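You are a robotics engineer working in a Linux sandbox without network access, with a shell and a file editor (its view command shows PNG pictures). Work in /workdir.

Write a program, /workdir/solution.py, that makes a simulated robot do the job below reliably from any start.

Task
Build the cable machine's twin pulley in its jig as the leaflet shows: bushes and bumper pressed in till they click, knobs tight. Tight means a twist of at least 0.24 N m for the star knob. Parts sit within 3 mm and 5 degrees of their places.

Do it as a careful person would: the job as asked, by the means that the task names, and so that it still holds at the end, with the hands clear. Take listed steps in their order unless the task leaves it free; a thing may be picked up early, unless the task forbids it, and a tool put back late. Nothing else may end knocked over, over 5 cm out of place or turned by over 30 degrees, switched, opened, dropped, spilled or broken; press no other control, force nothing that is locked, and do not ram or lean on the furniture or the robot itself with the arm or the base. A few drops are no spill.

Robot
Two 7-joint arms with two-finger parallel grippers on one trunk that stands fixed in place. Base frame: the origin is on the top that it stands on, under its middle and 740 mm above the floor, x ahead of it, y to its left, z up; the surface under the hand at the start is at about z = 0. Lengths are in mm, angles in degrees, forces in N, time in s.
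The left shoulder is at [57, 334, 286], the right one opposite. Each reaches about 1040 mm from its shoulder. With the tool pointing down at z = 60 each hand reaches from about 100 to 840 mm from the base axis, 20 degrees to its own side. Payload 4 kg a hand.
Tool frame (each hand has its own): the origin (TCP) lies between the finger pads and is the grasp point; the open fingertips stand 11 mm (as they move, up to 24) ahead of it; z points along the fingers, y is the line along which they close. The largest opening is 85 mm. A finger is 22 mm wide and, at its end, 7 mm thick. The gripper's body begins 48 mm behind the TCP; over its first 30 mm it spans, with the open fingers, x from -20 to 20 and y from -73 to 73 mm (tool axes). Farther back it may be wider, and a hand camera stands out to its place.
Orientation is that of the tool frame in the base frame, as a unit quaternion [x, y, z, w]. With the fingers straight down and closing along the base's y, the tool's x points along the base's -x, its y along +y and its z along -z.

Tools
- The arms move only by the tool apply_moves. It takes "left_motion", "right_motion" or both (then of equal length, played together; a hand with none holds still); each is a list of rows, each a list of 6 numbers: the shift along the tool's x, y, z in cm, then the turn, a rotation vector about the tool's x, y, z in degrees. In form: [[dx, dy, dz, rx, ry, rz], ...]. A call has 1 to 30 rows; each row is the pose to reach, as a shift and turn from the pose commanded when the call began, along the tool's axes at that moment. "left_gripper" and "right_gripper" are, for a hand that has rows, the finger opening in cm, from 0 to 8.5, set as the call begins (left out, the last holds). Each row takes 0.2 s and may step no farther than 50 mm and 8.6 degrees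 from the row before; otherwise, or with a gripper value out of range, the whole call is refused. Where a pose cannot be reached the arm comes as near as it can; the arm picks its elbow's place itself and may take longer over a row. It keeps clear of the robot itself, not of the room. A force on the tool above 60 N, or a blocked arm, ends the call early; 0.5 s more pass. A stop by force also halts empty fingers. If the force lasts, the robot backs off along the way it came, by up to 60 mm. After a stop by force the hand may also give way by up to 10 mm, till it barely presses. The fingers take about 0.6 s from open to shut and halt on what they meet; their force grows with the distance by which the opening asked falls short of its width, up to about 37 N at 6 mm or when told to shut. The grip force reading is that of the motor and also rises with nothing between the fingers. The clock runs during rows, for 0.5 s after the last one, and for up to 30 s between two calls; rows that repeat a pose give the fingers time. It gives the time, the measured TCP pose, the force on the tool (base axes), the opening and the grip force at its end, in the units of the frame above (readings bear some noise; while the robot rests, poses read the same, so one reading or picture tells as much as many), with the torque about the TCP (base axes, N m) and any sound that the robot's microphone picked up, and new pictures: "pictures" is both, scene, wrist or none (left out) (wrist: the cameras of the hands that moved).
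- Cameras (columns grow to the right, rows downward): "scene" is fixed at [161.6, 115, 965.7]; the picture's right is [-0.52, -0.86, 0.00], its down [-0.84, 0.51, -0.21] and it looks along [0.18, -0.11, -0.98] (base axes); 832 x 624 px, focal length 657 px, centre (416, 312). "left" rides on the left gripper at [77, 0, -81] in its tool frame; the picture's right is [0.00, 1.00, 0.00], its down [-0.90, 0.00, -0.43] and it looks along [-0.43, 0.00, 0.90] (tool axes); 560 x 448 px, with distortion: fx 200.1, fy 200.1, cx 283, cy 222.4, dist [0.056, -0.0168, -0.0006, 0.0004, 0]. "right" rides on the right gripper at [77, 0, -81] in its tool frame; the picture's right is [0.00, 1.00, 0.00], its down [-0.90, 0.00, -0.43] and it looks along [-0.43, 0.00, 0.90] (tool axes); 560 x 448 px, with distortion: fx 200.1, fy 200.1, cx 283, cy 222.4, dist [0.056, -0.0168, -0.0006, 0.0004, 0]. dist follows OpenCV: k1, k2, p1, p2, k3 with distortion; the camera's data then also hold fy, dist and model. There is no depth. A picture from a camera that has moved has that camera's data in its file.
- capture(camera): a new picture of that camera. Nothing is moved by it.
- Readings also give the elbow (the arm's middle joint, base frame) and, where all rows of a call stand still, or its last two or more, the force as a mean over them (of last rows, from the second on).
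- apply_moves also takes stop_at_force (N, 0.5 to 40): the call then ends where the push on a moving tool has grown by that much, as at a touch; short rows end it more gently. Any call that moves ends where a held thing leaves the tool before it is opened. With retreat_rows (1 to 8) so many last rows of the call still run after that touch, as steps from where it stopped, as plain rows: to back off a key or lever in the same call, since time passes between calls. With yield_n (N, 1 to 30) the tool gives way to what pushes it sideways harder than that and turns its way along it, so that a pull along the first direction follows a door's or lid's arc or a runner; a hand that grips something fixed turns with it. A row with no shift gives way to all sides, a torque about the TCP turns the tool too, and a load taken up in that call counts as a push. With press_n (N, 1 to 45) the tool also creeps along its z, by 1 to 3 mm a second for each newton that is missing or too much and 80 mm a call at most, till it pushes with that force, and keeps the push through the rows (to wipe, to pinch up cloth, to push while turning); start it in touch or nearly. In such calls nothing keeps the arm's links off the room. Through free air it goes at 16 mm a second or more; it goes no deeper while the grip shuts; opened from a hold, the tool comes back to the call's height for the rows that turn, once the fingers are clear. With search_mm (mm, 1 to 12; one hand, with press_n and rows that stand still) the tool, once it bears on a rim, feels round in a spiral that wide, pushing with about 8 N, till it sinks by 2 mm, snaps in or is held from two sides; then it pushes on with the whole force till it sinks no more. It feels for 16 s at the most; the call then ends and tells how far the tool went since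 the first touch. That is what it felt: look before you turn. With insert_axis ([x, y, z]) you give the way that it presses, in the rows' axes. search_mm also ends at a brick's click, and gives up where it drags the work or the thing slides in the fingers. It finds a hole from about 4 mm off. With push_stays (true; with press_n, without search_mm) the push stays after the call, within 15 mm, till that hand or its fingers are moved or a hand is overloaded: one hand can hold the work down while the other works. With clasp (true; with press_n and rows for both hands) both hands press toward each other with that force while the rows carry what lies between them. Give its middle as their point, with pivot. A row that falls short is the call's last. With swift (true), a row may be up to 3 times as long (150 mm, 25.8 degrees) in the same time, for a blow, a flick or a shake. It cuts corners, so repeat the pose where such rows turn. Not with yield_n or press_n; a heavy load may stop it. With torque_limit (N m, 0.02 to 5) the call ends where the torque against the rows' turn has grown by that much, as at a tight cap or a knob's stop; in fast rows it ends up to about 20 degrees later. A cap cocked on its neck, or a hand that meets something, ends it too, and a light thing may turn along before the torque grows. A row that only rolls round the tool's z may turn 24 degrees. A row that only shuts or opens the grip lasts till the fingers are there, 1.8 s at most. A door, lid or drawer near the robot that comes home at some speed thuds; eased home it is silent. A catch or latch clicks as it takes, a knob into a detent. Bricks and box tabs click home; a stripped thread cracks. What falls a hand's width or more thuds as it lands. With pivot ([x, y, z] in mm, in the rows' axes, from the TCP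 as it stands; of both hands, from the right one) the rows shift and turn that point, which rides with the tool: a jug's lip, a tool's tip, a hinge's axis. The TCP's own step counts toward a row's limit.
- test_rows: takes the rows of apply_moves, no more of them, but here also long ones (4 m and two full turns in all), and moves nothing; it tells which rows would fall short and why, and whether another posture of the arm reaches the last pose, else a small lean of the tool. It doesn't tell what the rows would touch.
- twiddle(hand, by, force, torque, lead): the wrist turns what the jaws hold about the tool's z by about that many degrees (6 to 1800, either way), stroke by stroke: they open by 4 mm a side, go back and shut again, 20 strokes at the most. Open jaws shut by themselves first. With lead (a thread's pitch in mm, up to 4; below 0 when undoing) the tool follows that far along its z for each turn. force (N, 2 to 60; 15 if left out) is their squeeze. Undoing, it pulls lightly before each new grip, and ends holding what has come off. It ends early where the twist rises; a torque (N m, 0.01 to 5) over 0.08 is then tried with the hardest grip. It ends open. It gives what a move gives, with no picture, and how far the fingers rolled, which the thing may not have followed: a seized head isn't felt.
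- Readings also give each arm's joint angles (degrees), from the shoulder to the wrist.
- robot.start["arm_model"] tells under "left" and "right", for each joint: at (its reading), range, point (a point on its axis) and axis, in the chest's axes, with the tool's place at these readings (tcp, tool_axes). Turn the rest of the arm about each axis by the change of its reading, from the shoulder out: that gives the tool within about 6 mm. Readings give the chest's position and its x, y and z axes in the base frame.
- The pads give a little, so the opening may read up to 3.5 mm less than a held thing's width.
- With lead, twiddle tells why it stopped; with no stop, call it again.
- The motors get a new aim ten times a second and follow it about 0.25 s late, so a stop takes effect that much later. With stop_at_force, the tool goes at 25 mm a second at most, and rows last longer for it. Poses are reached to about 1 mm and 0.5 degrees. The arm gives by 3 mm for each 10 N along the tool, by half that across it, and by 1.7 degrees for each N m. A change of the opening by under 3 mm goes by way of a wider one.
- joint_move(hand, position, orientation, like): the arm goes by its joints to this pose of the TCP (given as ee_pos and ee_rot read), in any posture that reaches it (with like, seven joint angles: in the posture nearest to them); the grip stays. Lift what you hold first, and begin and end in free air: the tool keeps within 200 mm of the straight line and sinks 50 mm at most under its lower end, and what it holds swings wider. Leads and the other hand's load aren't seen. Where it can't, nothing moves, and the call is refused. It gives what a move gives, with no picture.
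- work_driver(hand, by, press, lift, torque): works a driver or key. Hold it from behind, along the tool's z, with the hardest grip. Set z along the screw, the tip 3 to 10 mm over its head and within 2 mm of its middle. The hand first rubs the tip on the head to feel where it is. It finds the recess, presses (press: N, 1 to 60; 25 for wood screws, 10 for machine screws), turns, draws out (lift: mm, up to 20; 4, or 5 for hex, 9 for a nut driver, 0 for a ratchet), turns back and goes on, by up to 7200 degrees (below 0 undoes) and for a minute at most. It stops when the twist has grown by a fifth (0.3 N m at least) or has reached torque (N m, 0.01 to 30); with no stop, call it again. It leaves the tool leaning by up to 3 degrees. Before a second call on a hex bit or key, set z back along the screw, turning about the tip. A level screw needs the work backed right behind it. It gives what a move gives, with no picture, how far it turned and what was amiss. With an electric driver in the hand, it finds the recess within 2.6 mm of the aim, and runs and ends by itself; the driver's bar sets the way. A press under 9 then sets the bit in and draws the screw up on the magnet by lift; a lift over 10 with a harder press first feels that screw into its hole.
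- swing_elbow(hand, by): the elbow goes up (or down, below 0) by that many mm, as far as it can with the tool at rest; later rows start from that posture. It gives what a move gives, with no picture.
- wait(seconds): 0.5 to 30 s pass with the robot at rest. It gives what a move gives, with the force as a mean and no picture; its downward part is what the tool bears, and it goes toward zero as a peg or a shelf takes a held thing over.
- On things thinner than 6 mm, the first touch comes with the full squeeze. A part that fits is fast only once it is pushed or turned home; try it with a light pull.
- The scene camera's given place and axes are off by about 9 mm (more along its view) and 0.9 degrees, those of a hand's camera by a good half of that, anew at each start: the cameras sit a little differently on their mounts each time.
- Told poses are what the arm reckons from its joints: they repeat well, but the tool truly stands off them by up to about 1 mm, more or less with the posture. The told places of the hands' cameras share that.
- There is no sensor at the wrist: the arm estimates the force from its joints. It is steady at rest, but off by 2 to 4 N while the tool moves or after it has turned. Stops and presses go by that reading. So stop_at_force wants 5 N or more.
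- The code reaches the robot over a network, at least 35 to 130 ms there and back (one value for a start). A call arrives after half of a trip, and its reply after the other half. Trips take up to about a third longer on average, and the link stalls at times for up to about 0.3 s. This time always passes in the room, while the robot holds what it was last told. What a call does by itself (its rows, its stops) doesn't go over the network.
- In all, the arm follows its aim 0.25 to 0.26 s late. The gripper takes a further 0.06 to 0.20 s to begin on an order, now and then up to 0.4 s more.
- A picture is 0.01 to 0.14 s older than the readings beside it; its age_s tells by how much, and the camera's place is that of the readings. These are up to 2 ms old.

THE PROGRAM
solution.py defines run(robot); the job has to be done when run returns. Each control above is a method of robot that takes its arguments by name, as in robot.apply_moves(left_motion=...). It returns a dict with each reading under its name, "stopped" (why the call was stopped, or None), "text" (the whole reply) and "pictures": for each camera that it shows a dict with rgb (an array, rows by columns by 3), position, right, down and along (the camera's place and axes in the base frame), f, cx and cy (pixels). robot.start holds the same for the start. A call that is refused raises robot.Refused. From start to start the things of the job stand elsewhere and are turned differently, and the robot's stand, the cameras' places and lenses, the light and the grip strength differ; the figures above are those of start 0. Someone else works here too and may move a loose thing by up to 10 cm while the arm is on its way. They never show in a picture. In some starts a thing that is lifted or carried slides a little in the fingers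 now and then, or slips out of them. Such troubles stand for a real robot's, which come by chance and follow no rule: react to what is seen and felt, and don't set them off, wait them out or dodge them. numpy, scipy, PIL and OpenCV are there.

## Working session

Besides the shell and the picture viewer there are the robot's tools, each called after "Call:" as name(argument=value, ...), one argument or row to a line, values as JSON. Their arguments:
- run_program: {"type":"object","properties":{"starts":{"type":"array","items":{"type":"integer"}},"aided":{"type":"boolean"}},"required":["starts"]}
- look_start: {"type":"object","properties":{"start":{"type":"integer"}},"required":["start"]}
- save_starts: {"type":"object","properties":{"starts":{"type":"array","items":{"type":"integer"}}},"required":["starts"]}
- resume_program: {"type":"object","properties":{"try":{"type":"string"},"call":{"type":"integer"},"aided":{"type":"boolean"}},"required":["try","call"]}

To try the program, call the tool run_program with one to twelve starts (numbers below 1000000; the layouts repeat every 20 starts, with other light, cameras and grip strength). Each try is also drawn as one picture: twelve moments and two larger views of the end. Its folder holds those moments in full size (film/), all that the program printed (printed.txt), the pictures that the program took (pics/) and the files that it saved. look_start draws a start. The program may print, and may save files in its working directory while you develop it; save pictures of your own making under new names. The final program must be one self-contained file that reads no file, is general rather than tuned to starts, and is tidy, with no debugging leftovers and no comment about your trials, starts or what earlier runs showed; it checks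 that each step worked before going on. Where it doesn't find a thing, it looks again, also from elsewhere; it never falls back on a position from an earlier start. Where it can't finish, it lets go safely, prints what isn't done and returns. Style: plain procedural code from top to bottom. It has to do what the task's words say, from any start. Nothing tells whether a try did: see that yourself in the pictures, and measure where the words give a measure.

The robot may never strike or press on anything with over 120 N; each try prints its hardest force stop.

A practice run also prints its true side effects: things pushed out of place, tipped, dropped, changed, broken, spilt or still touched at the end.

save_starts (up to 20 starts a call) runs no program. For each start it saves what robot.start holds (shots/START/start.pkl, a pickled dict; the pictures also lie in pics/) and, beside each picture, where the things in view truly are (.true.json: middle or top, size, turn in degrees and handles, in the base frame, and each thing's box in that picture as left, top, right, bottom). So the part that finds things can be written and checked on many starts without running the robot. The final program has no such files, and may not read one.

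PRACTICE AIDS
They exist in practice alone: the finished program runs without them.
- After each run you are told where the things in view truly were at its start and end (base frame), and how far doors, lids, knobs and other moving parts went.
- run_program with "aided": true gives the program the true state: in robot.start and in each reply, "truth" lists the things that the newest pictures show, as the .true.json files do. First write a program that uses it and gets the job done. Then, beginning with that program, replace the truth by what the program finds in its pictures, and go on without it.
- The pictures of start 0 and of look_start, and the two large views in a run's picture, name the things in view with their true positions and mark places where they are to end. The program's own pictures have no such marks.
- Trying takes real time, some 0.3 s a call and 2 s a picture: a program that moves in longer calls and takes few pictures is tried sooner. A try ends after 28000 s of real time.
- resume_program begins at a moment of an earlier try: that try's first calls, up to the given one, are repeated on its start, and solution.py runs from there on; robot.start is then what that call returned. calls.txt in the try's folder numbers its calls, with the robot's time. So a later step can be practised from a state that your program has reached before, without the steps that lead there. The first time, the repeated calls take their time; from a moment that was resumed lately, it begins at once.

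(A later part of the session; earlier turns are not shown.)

```bash
cd /workdir && cat build.sh && wc -l src/*.py dev/*.py && cat src/a_head.py src/b_move.py
```

```text
#!/bin/sh
cd /workdir && cat src/*.py dev/rec.py > solution.py && python3 -m py_compile solution.py
    57 src/a_head.py
   139 src/b_move.py
    90 src/c_camera.py
   109 src/d_plates.py
    92 src/e_parts.py
   103 src/f_room.py
    73 src/g_survey.py
   219 src/h_handle.py
   144 src/i_fit.py
    73 dev/base0.py
    57 dev/cal0.py
    40 dev/collect.py
    20 dev/e1.py
    33 dev/e2.py
    27 dev/e3.py
    16 dev/exp.py
    24 dev/ik.py
    10 dev/mont.py
    35 dev/off.py
    35 dev/rec.py
  1031 dev/solution_v1.py
    32 dev/vis0.py
  2459 total
"""Builds the twin pulley in its jig: spacers, wheels, bushes, tubes, cover, knobs, bumper."""
import cv2
import numpy as np
from scipy import ndimage
from scipy.optimize import least_squares
from scipy.spatial.transform import Rotation

SIDE = {"left": 1, "right": -1}
OTHER = {"left": "right", "right": "left"}
SHOULDER = {"left": np.array([57.0, 334.0, 286.0]), "right": np.array([57.0, -334.0, 286.0])}
CAMERA_MOUNT = np.array([77.0, 0.0, -81.0])
UP = np.array([0.0, 0.0, 1.0])

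PLATE = (212.0, 52.0)                   # length and width of the frame's plate and of the cover
JIG = (248.0, 84.0)
PLATE_HEIGHTS = {"frame": (5.0, 10.0), "cover": (12.0, 17.0)}
POSTS = {-91.0: 56.0, -46.0: 71.0, 0.0: 64.0, 46.0: 71.0, 91.0: 56.0}     # place along the frame: height of the top
COVER_HOLES = {-91.0: 3.75, -46.0: 5.5, 0.0: 4.5, 46.0: 5.5, 91.0: 3.75}  # place along the cover: radius

# For each kind of part: its height and width, how high on it the fingertips grip, how high its foot
# sits when fitted, the round edges that show from above as (height, radius), and the zones of its
# top as (inner radius, outer radius, colour).
PARTS = {
    "short spacer": {"height": 10.0, "width": 21.0, "grip": 2.0, "seat": 10.0,
                     "rings": [(10, 10.5), (10, 5.5)],
                     "zones": [(6.5, 9.5, "grey"), (12, 17, "grey")]},
    "wheel": {"height": 20.0, "width": 57.0, "grip": 4.0, "seat": 20.0,
              "rings": [(20, 28.5), (20, 28.5), (20, 9.0)],
              "zones": [(0, 27, "dark"), (32, 40, "grey")]},
    "bush": {"height": 28.0, "width": 24.0, "grip": 20.0, "seat": 21.0,
             "rings": [(28, 12.0), (28, 5.0)],
             "zones": [(0, 3.5, "dark"), (6.5, 11, "brass")]},
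    "long spacer": {"height": 39.0, "width": 15.5, "grip": 20.0, "seat": 10.0,
                    "rings": [(39, 7.5), (39, 4.4), (39, 4.4)],
                    "zones": [(0, 3, "dark"), (5.5, 11, "grey")]},
    "guard": {"height": 39.0, "width": 15.5, "grip": 20.0, "seat": 10.0,
              "rings": [(39, 7.7), (39, 3.6)],
              "zones": [(0, 2.5, "dark"), (4.5, 7, "red")]},
    "knob": {"height": 18.0, "width": 32.0, "grip": 6.0, "seat": 54.0,
             "rings": [(18, 7.6), (18, 5.0)],
             "zones": [(0, 3.5, "dark"), (5.5, 7, "brass"), (9.5, 13, "dark")]},
    "bumper": {"height": 18.0, "width": 21.0, "grip": 4.0, "seat": 54.0,
               "rings": [(18, 8.0), (13, 10.6), (0, 10.6)],
               "zones": [(0, 8, "blue"), (16, 20, "grey")]},
}
COVER = {"height": 5.0, "width": PLATE[1], "grip": -5.0, "seat": 49.0}

# The leaflet's order: which part goes on the post at which place along the frame.
STEPS = [("short spacer", -46.0), ("short spacer", 46.0), ("wheel", -46.0), ("wheel", 46.0),
         ("bush", -46.0), ("bush", 46.0), ("long spacer", 0.0), ("guard", -91.0), ("guard", 91.0),
         ("cover", 0.0), ("knob", -46.0), ("knob", 46.0), ("bumper", 0.0)]
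KNOB_TIGHT = 0.24
KNOB_TORQUE = 0.35
KNOB_PITCH = 1.5

state = {}


# ---------------------------------------------------------------- moving the arms
# A pose is [x, y, z, yaw, pitch]: the tool points down, is turned by yaw about the
# vertical and leans by pitch about the line along which the fingers close.

def about_z(degrees):
    return Rotation.from_euler("z", degrees, degrees=True).as_matrix()


def tool_axes(yaw, pitch=0.0):
    return about_z(yaw) @ np.diag([-1.0, 1.0, -1.0]) @ Rotation.from_euler("y", pitch, degrees=True).as_matrix()


def wrap(degrees, period=360.0):
    return (degrees + period / 2) % period - period / 2


def tip_reach(opening):
    """How far the fingertips stand ahead of the TCP at this opening."""
    return np.sqrt(57.1 ** 2 - (opening / 2 - 5.1) ** 2) - 32.3


def call(control, **arguments):
    reply = getattr(state["robot"], control)(**arguments)
    if "left_ee_pos" in reply:
        state["reply"] = reply
    return reply


def reading(hand, name):
    return state["reply"][f"{hand}_{name}"]


def tool(hand):
    """The measured place and axes of the tool."""
    place = np.array(reading(hand, "ee_pos"), float) + state["offset"][hand]
    return place, Rotation.from_quat(reading(hand, "ee_rot")).as_matrix()


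def azimuth(hand, point):
    return np.degrees(np.arctan2(point[1] - SHOULDER[hand][1], point[0] - SHOULDER[hand][0]))


def pose(hand):
    """The measured pose, with the yaw counted the way the wrist is wound."""
    place, axes = tool(hand)
    yaw = np.degrees(np.arctan2(-axes[0, 1], axes[1, 1]))
    pitch = np.degrees(np.arctan2(axes[2, 0], -axes[2, 2]))
    wound = azimuth(hand, place) + SIDE[hand] * (158 - reading(hand, "joint angles")[6])
    return np.r_[place, wound + wrap(yaw - wound), pitch]


def raised(start, z):
    return np.r_[start[:2], z, start[3:]]


def in_steps(start, path, step, turn=8.0):
    """Cuts a path of poses into steps of at most so many mm and degrees."""
    steps = []
    for goal in path:
        change = np.asarray(goal, float) - start
        rolls_only = np.linalg.norm(change[:3]) < 1e-6 and abs(change[4]) < 1e-6 and abs(start[4]) < 1e-6
        count = max(np.linalg.norm(change[:3]) / step, np.hypot(*change[3:]) / (2.5 * turn if rolls_only else turn), 1)
        count = int(np.ceil(count))
        steps += [start + change * (i + 1) / count for i in range(count)]
        start = start + change
    return steps


def as_rows(hand, poses):
    """Poses in the base frame as rows from where the tool stands."""
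    place, axes = tool(hand)
    rows, before = [], np.zeros(3)
    for goal in poses:
        turn = Rotation.from_matrix(axes.T @ tool_axes(goal[3], goal[4])).as_rotvec(degrees=True)
        other_way = turn * (1 - 360 / max(np.linalg.norm(turn), 1e-9))
        before = min((turn, other_way), key=lambda way: np.linalg.norm(way - before))
        rows.append([float(value) for value in np.r_[axes.T @ (goal[:3] - place) / 10, before]])
    return rows


def move(hand, *path, opening=None, step=45.0, turn=8.0, rest=0, **options):
    """Moves along a path of poses; the reply tells whether the call was stopped on the way."""
    steps = in_steps(pose(hand), path, step, turn)
    steps += steps[-1:] * rest
    if opening is not None:
        options[f"{hand}_gripper"] = float(np.clip(opening, 0, 85)) / 10
    while steps:
        part, steps = steps[:30], steps[30:]
        reply = call("apply_moves", **{f"{hand}_motion": as_rows(hand, part)}, **options)
        if reply["stopped"] or "out of reach" in reply["text"]:
            break
    return reply


def settle(hand, goal):
    """Takes out what is left over after a long move."""
    for _ in range(3):
        error = np.abs(pose(hand) - goal)
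        if error[:2].max() < 0.2 and error[2] < 0.6 and error[3:].max() < 0.2:
            break
        move(hand, goal, rest=1)


def move_both(goals):
    """Moves both hands at once, each straight to its pose."""
    starts = {hand: pose(hand) for hand in goals}
    count = max(len(in_steps(starts[hand], [goals[hand]], 45.0)) for hand in goals)
    for first in range(0, count, 30):
        shares = np.arange(first + 1, min(first + 30, count) + 1) / count
        call("apply_moves", **{f"{hand}_motion": as_rows(hand, [starts[hand] + (goals[hand] - starts[hand]) * share
                                                               for share in shares]) for hand in goals})


def reachable(hand, *path):
    steps = in_steps(pose(hand), path, 150.0, 45.0)
    return "fall short" not in state["robot"].test_rows(**{f"{hand}_motion": as_rows(hand, steps[:30])})["text"]


def take_posture(hand, goal, angles):
    """Goes straight up, clear of all that stands on the bench, then by the joints into a known posture."""
    if pose(hand)[2] < goal[2] - 10:
        move(hand, raised(pose(hand), goal[2]))
    try:
        call("joint_move", hand=hand, position=[float(value) for value in goal[:3]], like=angles,
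             orientation=[float(value) for value in Rotation.from_matrix(tool_axes(*goal[3:])).as_quat()])
    except state["robot"].Refused:
        move(hand, goal)


def park(hand):
    """Takes the arm out of the other's way."""
    goal = np.array([340.0, SIDE[hand] * 620.0, 365.0, SIDE[hand] * 120.0, 0.0])
    start = pose(hand)
    if np.linalg.norm(start[:3] - goal[:3]) > 20:
        if start[2] < 340:
            move(hand, [min(max(start[0], 330), 380), start[1], 365, start[3], 0])
        take_posture(hand, goal, [-87, 22, -59, 84, 19, 85, 88])
```

```bash
cd /workdir && cat src/f_room.py src/g_survey.py
```

```text
# ---------------------------------------------------------------- what stands in the way

BENCH = grid((350, 0), (420, 640), 2.0)
LEVELS = np.array([0, 6, 11, 19, 29, 40, 51, 60, 72, 90, 110, 135, 160, 200, 240, 270])


def odd_pixels(view):
    """Where the picture shows anything but bare bench."""
    image = cv2.GaussianBlur(view["image"], (0, 0), 1.0)
    level = image.mean(-1) + 0.15
    colour = np.abs(image - image.mean(-1, keepdims=True)).sum(-1) / level
    slope = np.hypot(cv2.Sobel(level, -1, 1, 0), cv2.Sobel(level, -1, 0, 1)) / 8 / level
    odd = ((colour > 0.13) | (slope > 0.03) | (level < 0.55)).astype(np.uint8)
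    return cv2.morphologyEx(odd, cv2.MORPH_CLOSE, cv2.getStructuringElement(cv2.MORPH_ELLIPSE, (9, 9)))


def map_bench(views, parts):
    """Notes the heights of the leaflets, which lean back, and of all other things that are not the job's."""
    odd, warmth, count = 0, 0.0, 0
    for view in views:
        pixels = project(view, at_height(BENCH, 2.0)).astype(np.float32)
        colours, clear = sample(view, pixels)
        odd = odd + cv2.remap(odd_pixels(view), pixels, None, cv2.INTER_NEAREST) * clear
        warmth = warmth + np.clip((colours[..., 0] - colours[..., 2]) / (colours.mean(-1) + 0.05), 0, 0.12) * clear
        count = count + clear
    known = on_jig(BENCH, 7) | on_cover(BENCH, 12)
    for part in parts:
        known |= np.linalg.norm(BENCH - part["place"], axis=-1) < PARTS[part["kind"]]["width"] / 2 + 11
    clutter = ndimage.binary_fill_holes((odd >= 0.8 * count) & ~known) & ~known
    state["clutter"] = ndimage.binary_opening(clutter, np.ones((3, 3)))
    paper = (ndimage.uniform_filter(warmth / np.maximum(count, 1), 3) > 0.06) & ~known & (BENCH[..., 0] > state["frame"][0])
    labels, _ = ndimage.label(ndimage.binary_opening(ndimage.binary_closing(paper, np.ones((3, 3))), np.ones((11, 11))))
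    sizes = np.bincount(labels.ravel())
    depth = 2.0 * np.cumsum(np.maximum.accumulate((labels > 0) & (sizes[labels] > 2500), axis=0), axis=0)
    state["leaflets"] = np.minimum(depth * np.tan(np.radians(70)), 268)


def free_room(without=None):
    """For each of the levels, how far each point of the bench is from anything that reaches higher."""
    heights = np.maximum(state["leaflets"], 50.0 * (state["clutter"] & (state["leaflets"] == 0)))
    along, across = np.abs(np.moveaxis(plate_coordinates(state["frame"], BENCH), -1, 0))
    heights[on_jig(BENCH)] = 10
    heights[(along < 100) & (across < 8)] = 71
    if "wheel" in state["fitted"]:
        heights[np.hypot(along - 46, across) < 29] = 50
    if "cover" in state["fitted"]:
        heights[(along < PLATE[0] / 2) & (across < PLATE[1] / 2)] = 71
    along, across = np.abs(np.moveaxis(plate_coordinates(state["cover"], BENCH), -1, 0))
    if without != "cover":
        heights[(np.abs(along - 66) < 6) & (across < 33)] = 17
        if "cover" not in state["fitted"]:
            heights[on_cover(BENCH)] = 17
    from_mast = np.linalg.norm(BENCH, axis=-1)
    heights[(from_mast < 50) | (BENCH[..., 0] < 88) & (np.abs(BENCH[..., 1]) < 28)] = 115
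    heights[from_mast < 28] = 1000
    for part in state["loose"]:
        if part is not without:
            size = PARTS[part["kind"]]
            heights[np.linalg.norm(BENCH - part["place"], axis=-1) < size["width"] / 2 + 1] = size["height"]
    return np.array([2.0 * cv2.distanceTransform((heights <= level).astype(np.uint8), cv2.DIST_L2, 5) - 1
                     for level in LEVELS])


def gripper_points(opening):
    """Points on the underside of the fingers, the palm, the wrist and the camera, in the tool's frame."""
    half, tip = opening / 2, tip_reach(opening)
    outline = [(half, tip), (half + 4, tip), (half + 7, tip), (half + 10, tip - 15), (half + 14, tip - 32),
               (half + 22, tip - 38), (half + 30, tip - 50), (half + 31, tip - 60), (0, -48), (half / 2, -48)]
    points = [[x, side * y, z] for y, z in outline for x in (-11, -4, 4, 11) for side in (-1, 1)]
    points += [[x, y, -48] for x in (-20, 20) for y in np.linspace(-1, 1, 9) * (half + 30)]
    points += [[48 * np.cos(angle), 48 * np.sin(angle), z] for angle in np.arange(16) * np.pi / 8 for z in (-78, -150, -230)]
    points += [[x, y, z] for x, z in ((58, -70), (80, -76), (102, -88), (90, -125)) for y in (-24, 0, 24)]
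    return np.array(points, float)


def room_at(room, points):
    cells = np.round((points[..., :2] - BENCH[0, 0]) / 2).astype(int).clip(0, np.array(BENCH.shape[:2]) - 1)
    level = np.searchsorted(LEVELS, points[..., 2] - 2, side="right").clip(1) - 1
    return np.where(points[..., 2] < 0, -1, room[level, cells[..., 0], cells[..., 1]])


def clearance(room, poses, opening):
    """The least distance between the gripper and anything on the bench, over these poses."""
    points = gripper_points(opening)
    return min(room_at(room, place[:3] + points @ tool_axes(*place[3:]).T).min() for place in np.array(poses, float))


def route(hand, goal, room, opening, *beyond):
    """A path in free air from where the hand is to a pose, from which the poses beyond are in reach; or None."""
    start, goal = pose(hand), np.array(goal, float)
    for z in (max(start[2], goal[2]), 310.0):
        first, last = raised(start, z), raised(goal, z)
        ways = [[], [np.r_[first[:3], last[3:]]], [np.r_[last[:3], first[3:]]]]
        for hub in ([state["frame"][0] - 40, (start[1] + goal[1]) / 2], [340, SIDE[hand] * 120], [340, goal[1]]):
            ways.append([np.r_[hub, z, first[3:]], np.r_[hub, z, last[3:]]])
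        for way in ways:
            path = [first, *way, last, goal]
            path = [step for before, step in zip([start, *path], path) if np.abs(step - before).max() > 1] or [goal]
            if clearance(room, in_steps(first, [*way, last], 15.0, 6.0), opening) > 15 and reachable(hand, *path, *beyond):
                return path
    return None


# ---------------------------------------------------------------- looking over the bench

def use(hand):
    """Parks the other arm and brings this one over the jig, in its working posture."""
    side, (x, y, _) = SIDE[hand], state["frame"]
    if state["working"] != hand:
        park(OTHER[hand])
        take_posture(hand, np.array([330, side * 60, 330, side * 90, 0]), [-2, 20, -65, 90, 19, 82, 26])
        state["working"] = hand
    elif pose(hand)[2] < 190:
        move(hand, raised(pose(hand), 190))


def stand_ready():
    """Both hands high over the bench, each on its own side."""
    for hand in sorted(SIDE, key=lambda name: name != state["working"]):
        take_posture(hand, np.array([360, SIDE[hand] * 220, 365, SIDE[hand] * 45, 0]), [-40, 14, -75, 93, 15, 86, 95])
    state["working"] = None


def find_jig():
    """Finds the frame and the cover from high up."""
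    views = []
    for x, y, pitch in ((340, 170, 15), (300, 300, 25), (440, 170, 0)):
        move_both({hand: np.array([x, SIDE[hand] * y, 365, SIDE[hand] * 35, pitch]) for hand in SIDE})
        for hand in SIDE:
            views.append(look(hand))
            state["offset"][hand] += views[-1]["tool_place"] - tool(hand)[0]
        state["frame"], state["cover"] = spot_plate(views, "frame", 10), spot_plate(views, "cover", 15)
        if state["frame"] is not None and state["cover"] is not None:
            return
    raise RuntimeError("the frame or the cover is not to be seen")


def bench_views():
    """Eight pictures that between them show the bench from several sides."""
    x, y, _ = state["frame"]
    views = []
    for ahead, aside, pitch in ((260, 140, 28), (x + 30, 140, 0), (x + 30, 330, 0), (260, 330, 28)):
        move_both({hand: np.array([ahead, y + SIDE[hand] * aside, 220, SIDE[hand] * 35, pitch]) for hand in SIDE})
        views += [look(hand) for hand in SIDE]
    return views


def take_stock(views):
    """Notes where the wanted parts stand, and what else is on the bench."""
    state["loose"] = find_parts(views, grid((300, state["frame"][1]), (330, 460), 1.5))
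    map_bench(views, state["loose"])


def survey():
    stand_ready()
    take_stock(bench_views())


def calibrate_cameras(views):
    """Each hand looks at the frame and the cover from three sides."""
    for hand, side in SIDE.items():
        use(hand)
        x, y, _ = state["frame"]
        close = []
        for goal in ([x + 30, y, 140, side * 10, 0], [x - 50, y, 140, side * 180, 0], [x, y + side * 20, 130, side * 90, 0]):
            move(hand, goal, rest=2)
            close.append(look(hand))
        if not calibrate(hand, [view for view in views if view["hand"] == hand] + close):
            raise RuntimeError(f"the {hand} camera's pictures don't fit the frame and the cover")
        heading = wrap(state["frame"][2] - 90, 180) + 90
        exact = fit_plate(close[-1], "frame", np.r_[state["frame"][:2], heading], PLATE_HEIGHTS["frame"], (2, 2))
        state["frame"][2] = heading
        state["frame_for"][hand] = state["frame"].copy() if exact is None else exact
        log('calib', hand, state["mount"][hand], state["frame"], exact, state["cover"], state["offset"][hand])
```

```bash
cd /workdir && cat src/h_handle.py src/i_fit.py dev/rec.py dev/exp.py
```

```text
# ---------------------------------------------------------------- picking up and putting down
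# What a hand holds is noted with "foot", the middle of the thing's underside in the tool's frame.

def from_shoulder(hand, point):
    return np.linalg.norm(np.asarray(point)[:2] - SHOULDER[hand][:2])


def hands_for(*points):
    """The hands that may reach these points with the fingers straight down, the better one first."""
    def strain(hand):
        return max(abs(from_shoulder(hand, point) - 460) for point in points)
    return sorted((hand for hand in SIDE if all(235 < from_shoulder(hand, point) < 720 for point in points)),
                  key=lambda hand: strain(hand) - 60 * (hand == state["working"]))


def yaws_at(hand, point):
    """The yaws at which the wrist is well within its range there."""
    return azimuth(hand, point) + SIDE[hand] * np.arange(30.0, 295.0, 8.0)


def working_yaw(hand, plate):
    """The yaw at which the fingers close across a plate."""
    return SIDE[hand] * 90 + wrap(plate[2] - 90, 180)


def grasp_pose(part, yaw, pitch):
    """Where the tool is when it holds a standing part; leaning fingers hold it near their lower corner."""
    size = PARTS[part["kind"]]
    aside = -6.0 * np.clip(pitch / 20, -1, 1)
    height = max(size["grip"], 2 + (11 - abs(aside)) * abs(np.sin(np.radians(pitch))))
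    return np.r_[np.r_[part["place"], height] - tool_axes(yaw, pitch) @ [aside, 0, tip_reach(size["width"])], yaw, pitch]


def in_sight(room, tool_pose, point):
    """Whether nothing stands between the camera and this point."""
    eye = tool_pose[:3] + tool_axes(*tool_pose[3:]) @ CAMERA_MOUNT
    return room_at(room, point + np.linspace(0.02, 1, 40)[:, None] * (eye - point) + 2 * UP).min() > 6


def plan_grasp(part, target):
    """A hand, a grasp, an opening and a path to it: straight down if that can be, else leaning."""
    size, room = PARTS[part["kind"]], free_room(part)
    nearest = sorted(SIDE, key=lambda hand: from_shoulder(hand, part["place"]))
    trials = [(hand, [0]) for hand in hands_for(part["place"], target) or hands_for(part["place"])]
    trials += [(hand, pitches) for hand in nearest for pitches in ([15, -15, 28, -25], [42, 55])]
    for hand, pitches in trials:
        options = []
        for pitch in pitches:
            for yaw in yaws_at(hand, part["place"]):
                goal = grasp_pose(part, yaw, pitch)
                wrist = goal[:3] - 280 * tool_axes(yaw, pitch)[:, 2]
                for opening in (size["width"] + 16, size["width"] + 8):
                    gap = clearance(room, [goal], opening)
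                    if gap > 2 and 235 < from_shoulder(hand, wrist) < 720:
                        seen = in_sight(room, goal + [0, 0, 70, 0, 0], np.r_[part["place"], size["height"]])
                        merit = min(gap, 14) + opening / 3 + 20 * seen - abs(yaw - SIDE[hand] * 90) / 30 - abs(pitch) / 8
                        options.append((merit + bool(pitch) * min(from_shoulder(hand, wrist), 340) / 12, goal, opening))
        tried = []
        for _, goal, opening in sorted(options, key=lambda option: -option[0]):
            if len(tried) < 5 and all(np.abs(goal - other)[3:].max() > 12 for other in tried):
                tried.append(goal)
                use(hand)
                path = route(hand, raised(goal, 150), room, opening, goal)
                if path:
                    return hand, goal, opening, path
    return None


def close_on(hand, width):
    """Shuts the fingers; true if they then hold something of about this width."""
    move(hand, pose(hand), opening=0, rest=1)
    return width - 5 < reading(hand, "opening") < width + 3


def let_go(hand, opening, z=150.0):
    move(hand, pose(hand), opening=opening, rest=1)
    move(hand, raised(pose(hand), max(z, pose(hand)[2])))
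    state["held"] = None


def holding(hand):
    return reading(hand, "opening") > PARTS.get(state["held"]["kind"], COVER)["width"] - 5


def look_for(view, part):
    """Corrects a part's place from a close look; where it has gone from there, looks for it round about."""
    place, score = pinpoint([view], part["kind"], part["place"])
    log('look', part["kind"], part["place"], place, score)
    if score > 0.33:
        part["place"] = place
        return True
    patch = grid(part["place"], 150, 1.0)
    others = [other["place"] for other in state["loose"] if other is not part]
    spots = [place for _, place in peaks(likeness([view], part["kind"], patch), patch, 0.4)
             if not on_jig(place) and not on_cover(place, -6) and all(np.linalg.norm(place - other) > 10 for other in others)]
    log('moved', spots)
    if spots:
        part["place"] = spots[0]
    else:
        state["loose"] = [other for other in state["loose"] if other is not part]
    return False


def pick_up(part, target):
    """Grasps and lifts a standing part; true if it is then in the hand."""
    size, plan = PARTS[part["kind"]], plan_grasp(part, target)
    if plan is None:
        raise RuntimeError(f"no way to reach the {part['kind']}")
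    hand, goal, opening, path = plan
    log('plan', hand, goal, opening, len(path))
    move(hand, *path, goal + [0, 0, 70, 0, 0], opening=opening, rest=2)
    if not look_for(look(hand), part):
        return False
    goal = grasp_pose(part, *goal[3:])
    above = goal + [0, 0, size["height"] - size["grip"] + 8, 0, 0]
    move(hand, above, rest=1)
    settle(hand, above)
    if move(hand, goal, step=5, stop_at_force=8)["stopped"] or not close_on(hand, size["width"]):
        log('grasp failed', state["reply"]["text"][:300])
        let_go(hand, opening)
        return False
    view = look(hand)
    place, axes = tool(hand)
    foot = axes.T @ (np.r_[part["place"], 0] - place) * [1, 0, 1]
    state["held"] = {"kind": part["kind"], "hand": hand, "foot": foot, "pitch": goal[4], "view": view}
    log('closed', reading(hand, "opening"), pose(hand), foot, pinpoint([view], part["kind"], part["place"]), truth(part["kind"], place))
    state["loose"] = [other for other in state["loose"] if other is not part]
    move(hand, raised(pose(hand), goal[2] + 90), step=25)
    return still_held()


def still_held():
    if state["held"] and not holding(state["held"]["hand"]):
        log('LOST', state["held"]["kind"], pose(state["held"]["hand"]), state["reply"]["text"][:200])
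        state["held"] = None
    return state["held"] is not None


def holding_at(point, z, yaw):
    """The pose at which the held thing stands upright with its foot at this point and height."""
    held = state["held"]
    return np.r_[np.r_[point[:2], z] - tool_axes(yaw, held["pitch"]) @ held["foot"], yaw, held["pitch"]]


def put_down():
    """Stands the held part on a free spot within easy reach."""
    held, room = state["held"], free_room()
    hand, opening = held["hand"], PARTS[held["kind"]]["width"] + 12
    spots = BENCH[::8, ::8].reshape(-1, 2)
    merit = np.minimum(room[0, ::8, ::8].ravel(), 70) - np.linalg.norm(spots - pose(hand)[:2], axis=1) / 12
    easy = (np.abs(np.linalg.norm(spots - SHOULDER[hand][:2], axis=1) - 400) < 110) & (spots[:, 0] > 170)
    easy &= (spots[:, 0] < state["frame"][0] + 40) & (np.abs(spots[:, 1] - state["frame"][1]) < 330)
    for spot in spots[np.argsort(-(merit - 1000 * ~easy))[:40:3]]:
        goals = [holding_at(spot, 0, yaw) for yaw in yaws_at(hand, spot)[::3]]
        goals = [goal for goal in goals if clearance(room, [goal], opening) > 6]
        for goal in sorted(goals, key=lambda goal: abs(goal[3] - pose(hand)[3]))[:3]:
            path = route(hand, goal + [0, 0, 90, 0, 0], room, opening, goal)
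            if path:
                move(hand, *path, goal + [0, 0, 12, 0, 0], step=30)
                if still_held():
                    settle(hand, goal + [0, 0, 12, 0, 0])
                    move(hand, goal - [0, 0, 1, 0, 0], step=3, stop_at_force=5)
                    state["loose"].append({"kind": held["kind"], "place": spot})
                    let_go(hand, opening)
                return
    raise RuntimeError(f"no free spot for the {held['kind']}")


def fetch(kind, target):
    """Ends with such a part upright in a hand that points straight down and reaches the target."""
    for _ in range(10):
        parts = [part for part in state["loose"] if part["kind"] == kind]
        if not parts:
            survey()
            parts = [part for part in state["loose"] if part["kind"] == kind]
            if not parts:
                raise RuntimeError(f"no {kind} is to be seen")
        part = min(parts, key=lambda part: np.linalg.norm(part["place"] - target))
        if pick_up(part, target):
            if state["held"]["pitch"] == 0 and state["held"]["hand"] in hands_for(target):
                return
            put_down()
    raise RuntimeError(f"the {kind} can't be picked up")


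def fetch_cover():
    """Grasps the cover across its middle and lifts it."""
    for _ in range(4):
        hand, room = hands_for(state["cover"], state["frame"])[0], free_room("cover")
        use(hand)
        yaw, opening = working_yaw(hand, state["cover"]), COVER["width"] + 10
        underside = PLATE_HEIGHTS["cover"][0]
        z = underside + COVER["grip"] + tip_reach(COVER["width"])
        path = route(hand, np.r_[state["cover"][:2], 130, yaw, 0], room, opening)
        move(hand, *path, opening=opening, rest=2)
        cover = fit_plate(look(hand), "cover", state["cover"], PLATE_HEIGHTS["cover"], (12, 6, 3, 2))
        log('cover', state["cover"], cover)
        if cover is None:
            survey()
            continue
        state["cover"] = cover
        goal = np.r_[cover[:2], z, working_yaw(hand, cover), 0]
        log('clearance', clearance(room, [goal], opening))
        move(hand, goal + [0, 0, 18, 0, 0], rest=1)
        settle(hand, goal + [0, 0, 18, 0, 0])
        if move(hand, goal, step=5, stop_at_force=8)["stopped"] or not close_on(hand, COVER["width"]):
            let_go(hand, opening)
            continue
        view = look(hand)
        place, axes = tool(hand)
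        foot = axes.T @ (np.r_[cover[:2], underside] - place) * [1, 0, 1]
        state["held"] = {"kind": "cover", "hand": hand, "foot": foot, "pitch": 0, "view": view}
        log('closed', reading(hand, "opening"), pose(hand), foot, fit_plate(view, "cover", cover, PLATE_HEIGHTS["cover"], (3, 2)))
        move(hand, raised(pose(hand), z + 80), step=20)
        if still_held():
            return
    raise RuntimeError("the cover can't be picked up")


# ---------------------------------------------------------------- fitting the parts

def foot_height():
    place, axes = tool(state["held"]["hand"])
    return (place + axes @ state["held"]["foot"])[2]


def lower_to(z):
    """Lowers the held thing until its foot is at this height or it meets something."""
    hand = state["held"]["hand"]
    goal = state["held"]["aim"]
    reply = move(hand, raised(goal, pose(hand)[2] + z - foot_height()), step=4, stop_at_force=6)
    log('  lower', round(foot_height(), 1), reply["stopped"], "snap" in reply["text"], reading(hand, "ft_force"), reading(hand, "opening"))
    return reply


def feel_for_hole():
    hand = state["held"]["hand"]
    before = pose(hand)
    reply = call("apply_moves", **{f"{hand}_motion": [[0] * 6] * 2}, press_n=8, search_mm=4)
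    state["held"]["aim"] = np.r_[pose(hand)[:2], state["held"]["aim"][2:]]
    log('  search', round(foot_height(), 1), reply["stopped"], "snap" in reply["text"], pose(hand) - before, reading(hand, "opening"))
    return reply


def press_on(hand, point, opening, top, force):
    """Presses with the fingertips on a part's top; gives the height that it then has, and whether it clicked."""
    yaw = working_yaw(hand, state["frame_for"][hand])
    above = np.r_[point, top + tip_reach(opening) + 14, yaw, 0]
    move(hand, raised(above, max(above[2], pose(hand)[2])), above, opening=opening, rest=2)
    settle(hand, above)
    heard = move(hand, above - [0, 0, 16, 0, 0], step=3, stop_at_force=force)["text"]
    height = pose(hand)[2] - tip_reach(opening)
    log('  press', round(height, 1), top, heard[:150], reading(hand, "ft_force"))
    move(hand, raised(pose(hand), above[2]))
    return height, "snap" in heard


def twists(hand, start):
    """Turns clockwise past two lobes of a knob, in small steps, and reads the twist after each."""
    found = []
    for turn in range(6, 78, 6):
        move(hand, start - [0, 0, 0, turn, 0])
        found.append(reading(hand, "ft_torque")[2])
    return np.sort(found)


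def tighten(hand, post):
    """Screws a knob down, then turns on with the hardest grip until the fingers slip; true if it then holds the twist."""
    size = PARTS["knob"]
    opening, z = size["width"] + 16, size["seat"] + size["grip"] + tip_reach(size["width"])
    last = np.r_[post, z, azimuth(hand, post) + SIDE[hand] * 160 - 35, 0]
    first = last + [0, 0, 0, 145, 0]
    for _ in range(3):
        for _ in range(4):
            reply = call("twiddle", hand=hand, by=1080, force=15, torque=KNOB_TORQUE, lead=KNOB_PITCH)
            log('  twiddle', round(foot_height(), 1), reply.get("fingers rolled"), reply["stopped"])
            if reply["stopped"]:
                break
        move(hand, pose(hand), opening=opening, rest=1)
        move(hand, last + [0, 0, 0, 10, 0])
        idle = twists(hand, last).mean()
        move(hand, first)
        settle(hand, first)
        if not close_on(hand, size["width"]):
            return False
        move(hand, last, turn=4)
        twist = twists(hand, last)[-4:].mean() - idle
        log('  twist', twist, idle, reading(hand, "opening"))
        move(hand, pose(hand), opening=opening, rest=1)
        if twist >= KNOB_TIGHT:
            return True
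        move(hand, first)
    return False


def fit(kind, along):
    """Puts the held thing on its post; true if it then sits as it should."""
    held, size = state["held"], PARTS.get(kind, COVER)
    hand = held["hand"]
    frame = state["frame_for"][hand]
    post, yaw = on_plate(frame, along), working_yaw(hand, frame)
    top = max(POSTS.values()) if kind == "cover" else POSTS[along]
    path = route(hand, holding_at(post, 90, yaw), free_room(), size["width"], holding_at(post, size["seat"], yaw))
    if path is None:
        put_down()
        return False
    move(hand, *path, holding_at(post, top + 8, yaw), step=35, rest=1)
    if not still_held():
        return False
    view = look(hand)
    log('hover', reading(hand, "opening"), pose(hand), truth(kind, tool(hand)[0]))
    held["aim"] = holding_at(post, top + 8, yaw)
    settle(hand, held["aim"])
    rest = 64.0 if kind == "knob" else size["seat"]
    clicked = "snap" in lower_to(rest - 2)["text"]
    for _ in range(2):
        if clicked or foot_height() < rest + 1.5 or not still_held():
            break
        clicked = "snap" in feel_for_hole()["text"]
        if not clicked and foot_height() > rest + 1.5:
            clicked = "snap" in lower_to(rest - 2)["text"]
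    if kind == "knob":
        done = tighten(hand, post)
        let_go(hand, size["width"] + 16)
        state["working"] = None
        return done
    let_go(hand, size["width"] + 10, pose(hand)[2] + size["height"] - size["grip"] + 14)
    if kind in ("bush", "bumper") and not clicked:
        press_on(hand, post, 13 if kind == "bush" else 0, size["seat"] + size["height"], 38)
    move(hand, raised(pose(hand), 150))
    look(hand)
    log('after', truth(kind, post))
    return True


def run(robot):
    state.update(robot=robot, reply=robot.start, working=None, held=None, loose=[], fitted=[], bleed={}, frame_for={},
                 offset={hand: np.zeros(3) for hand in SIDE}, mount={hand: np.zeros(6) for hand in SIDE},
                 wanted=[kind for kind, _ in STEPS])
    try:
        stand_ready()
        find_jig()
        views = bench_views()
        calibrate_cameras(views)
        take_stock(views)
        log('stock', [(p["kind"], p["place"].round().tolist(), round(p["score"], 2)) for p in state["loose"]])
        for kind, along in STEPS:
            log('====', kind, along, state["reply"]["time_s"])
            for _ in range(4):
                if kind == "cover":
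                    fetch_cover()
                else:
                    fetch(kind, on_plate(state["frame"], along))
                if fit(kind, along):
                    break
            else:
                raise RuntimeError(f"the {kind} won't go on")
            state["wanted"].remove(kind)
            state["fitted"].append(kind)
    except RuntimeError as trouble:
        print(f"Stopped: {trouble}. Not done: {', '.join(state['wanted'])}.")

# ---- development wrapper
import pickle as _pk, traceback as _tb
_LOG = []
_TRUTH = []
_NAME = {'short spacer':'short spacer','wheel':'pulley wheel','bush':'brass bush','guard':'cable guard','long spacer':'long spacer','knob':'star knob','bumper':'rubber bumper','cover':'cover plate'}
def log(*a):
    open('log.txt', 'a').write('[%d] ' % (len(_LOG) - 1) + ' '.join(str(round(x, 2) if isinstance(x, float) else x) for x in a).replace('\n', ' | ') + '\n')
def truth(kind, near):
    T = [t for t in _TRUTH if t['name'] == _NAME[kind]]
    if not T: return None
    t = min(T, key=lambda t: np.hypot(t['centre'][0] - near[0], t['centre'][1] - near[1]))
    return t['centre'], t['foot_top_z'], t['tilt'], t['yaw']
class _Rec:
    def __init__(s, r): s.r = r; s.start = r.start; s.Refused = r.Refused
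    def __getattr__(s, n):
        f = getattr(s.r, n)
        def g(**k):
            r = f(**k)
            if r.get('pictures') and 'truth' in r: _TRUTH[:] = r['truth']
            _LOG.append((n, k, {a: b for a, b in r.items() if a != 'pictures'}, {c: {a: b for a, b in p.items() if a != 'rgb'} for c, p in r.get('pictures', {}).items()}))
            if 'heard' in r.get('text', '') : log('   HEARD', r['text'][r['text'].index('heard'):][:60].split('\n')[0])
            if 'out of reach' in r.get('text', '') and n != 'test_rows': log('   OUT OF REACH', n, r['text'][:200])
            if r.get('stopped') and n == 'apply_moves' and 'stop_at_force' not in k and 'press_n' not in k: log('   STOPPED', r['stopped'])
            return r
        return g
_run = run
def run(robot):
    np.set_printoptions(suppress=True, linewidth=200, precision=1)
    _LOG.append(('start', {}, {a: b for a, b in robot.start.items() if a != 'pictures'}, {}))
    try: _run(_Rec(robot))
    except Exception: print(_tb.format_exc())
    finally:
        _pk.dump(_LOG, open('log.pkl', 'wb'))
        _pk.dump({k: v for k, v in state.items() if k not in ('robot', 'reply', 'held')}, open('state.pkl', 'wb'))

def tighten(hand, post): return True
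_still = still_held
def still_held():
    held = state['held']
    ok = _still()
    if held and not ok:
        look(held['hand']); call('capture', camera='scene')
        log('FELL', [(t['centre'], t['tilt'], t['foot_top_z']) for t in _TRUTH if t['name'] == _NAME[held['kind']]])
    return ok
_fetch, _fit = fetch, fit
def fetch(kind, target):
    try: _fetch(kind, target)
    except RuntimeError as e: log('SKIP', e); state['held'] = None
def fit(kind, along):
    return _fit(kind, along) if state['held'] else True
```

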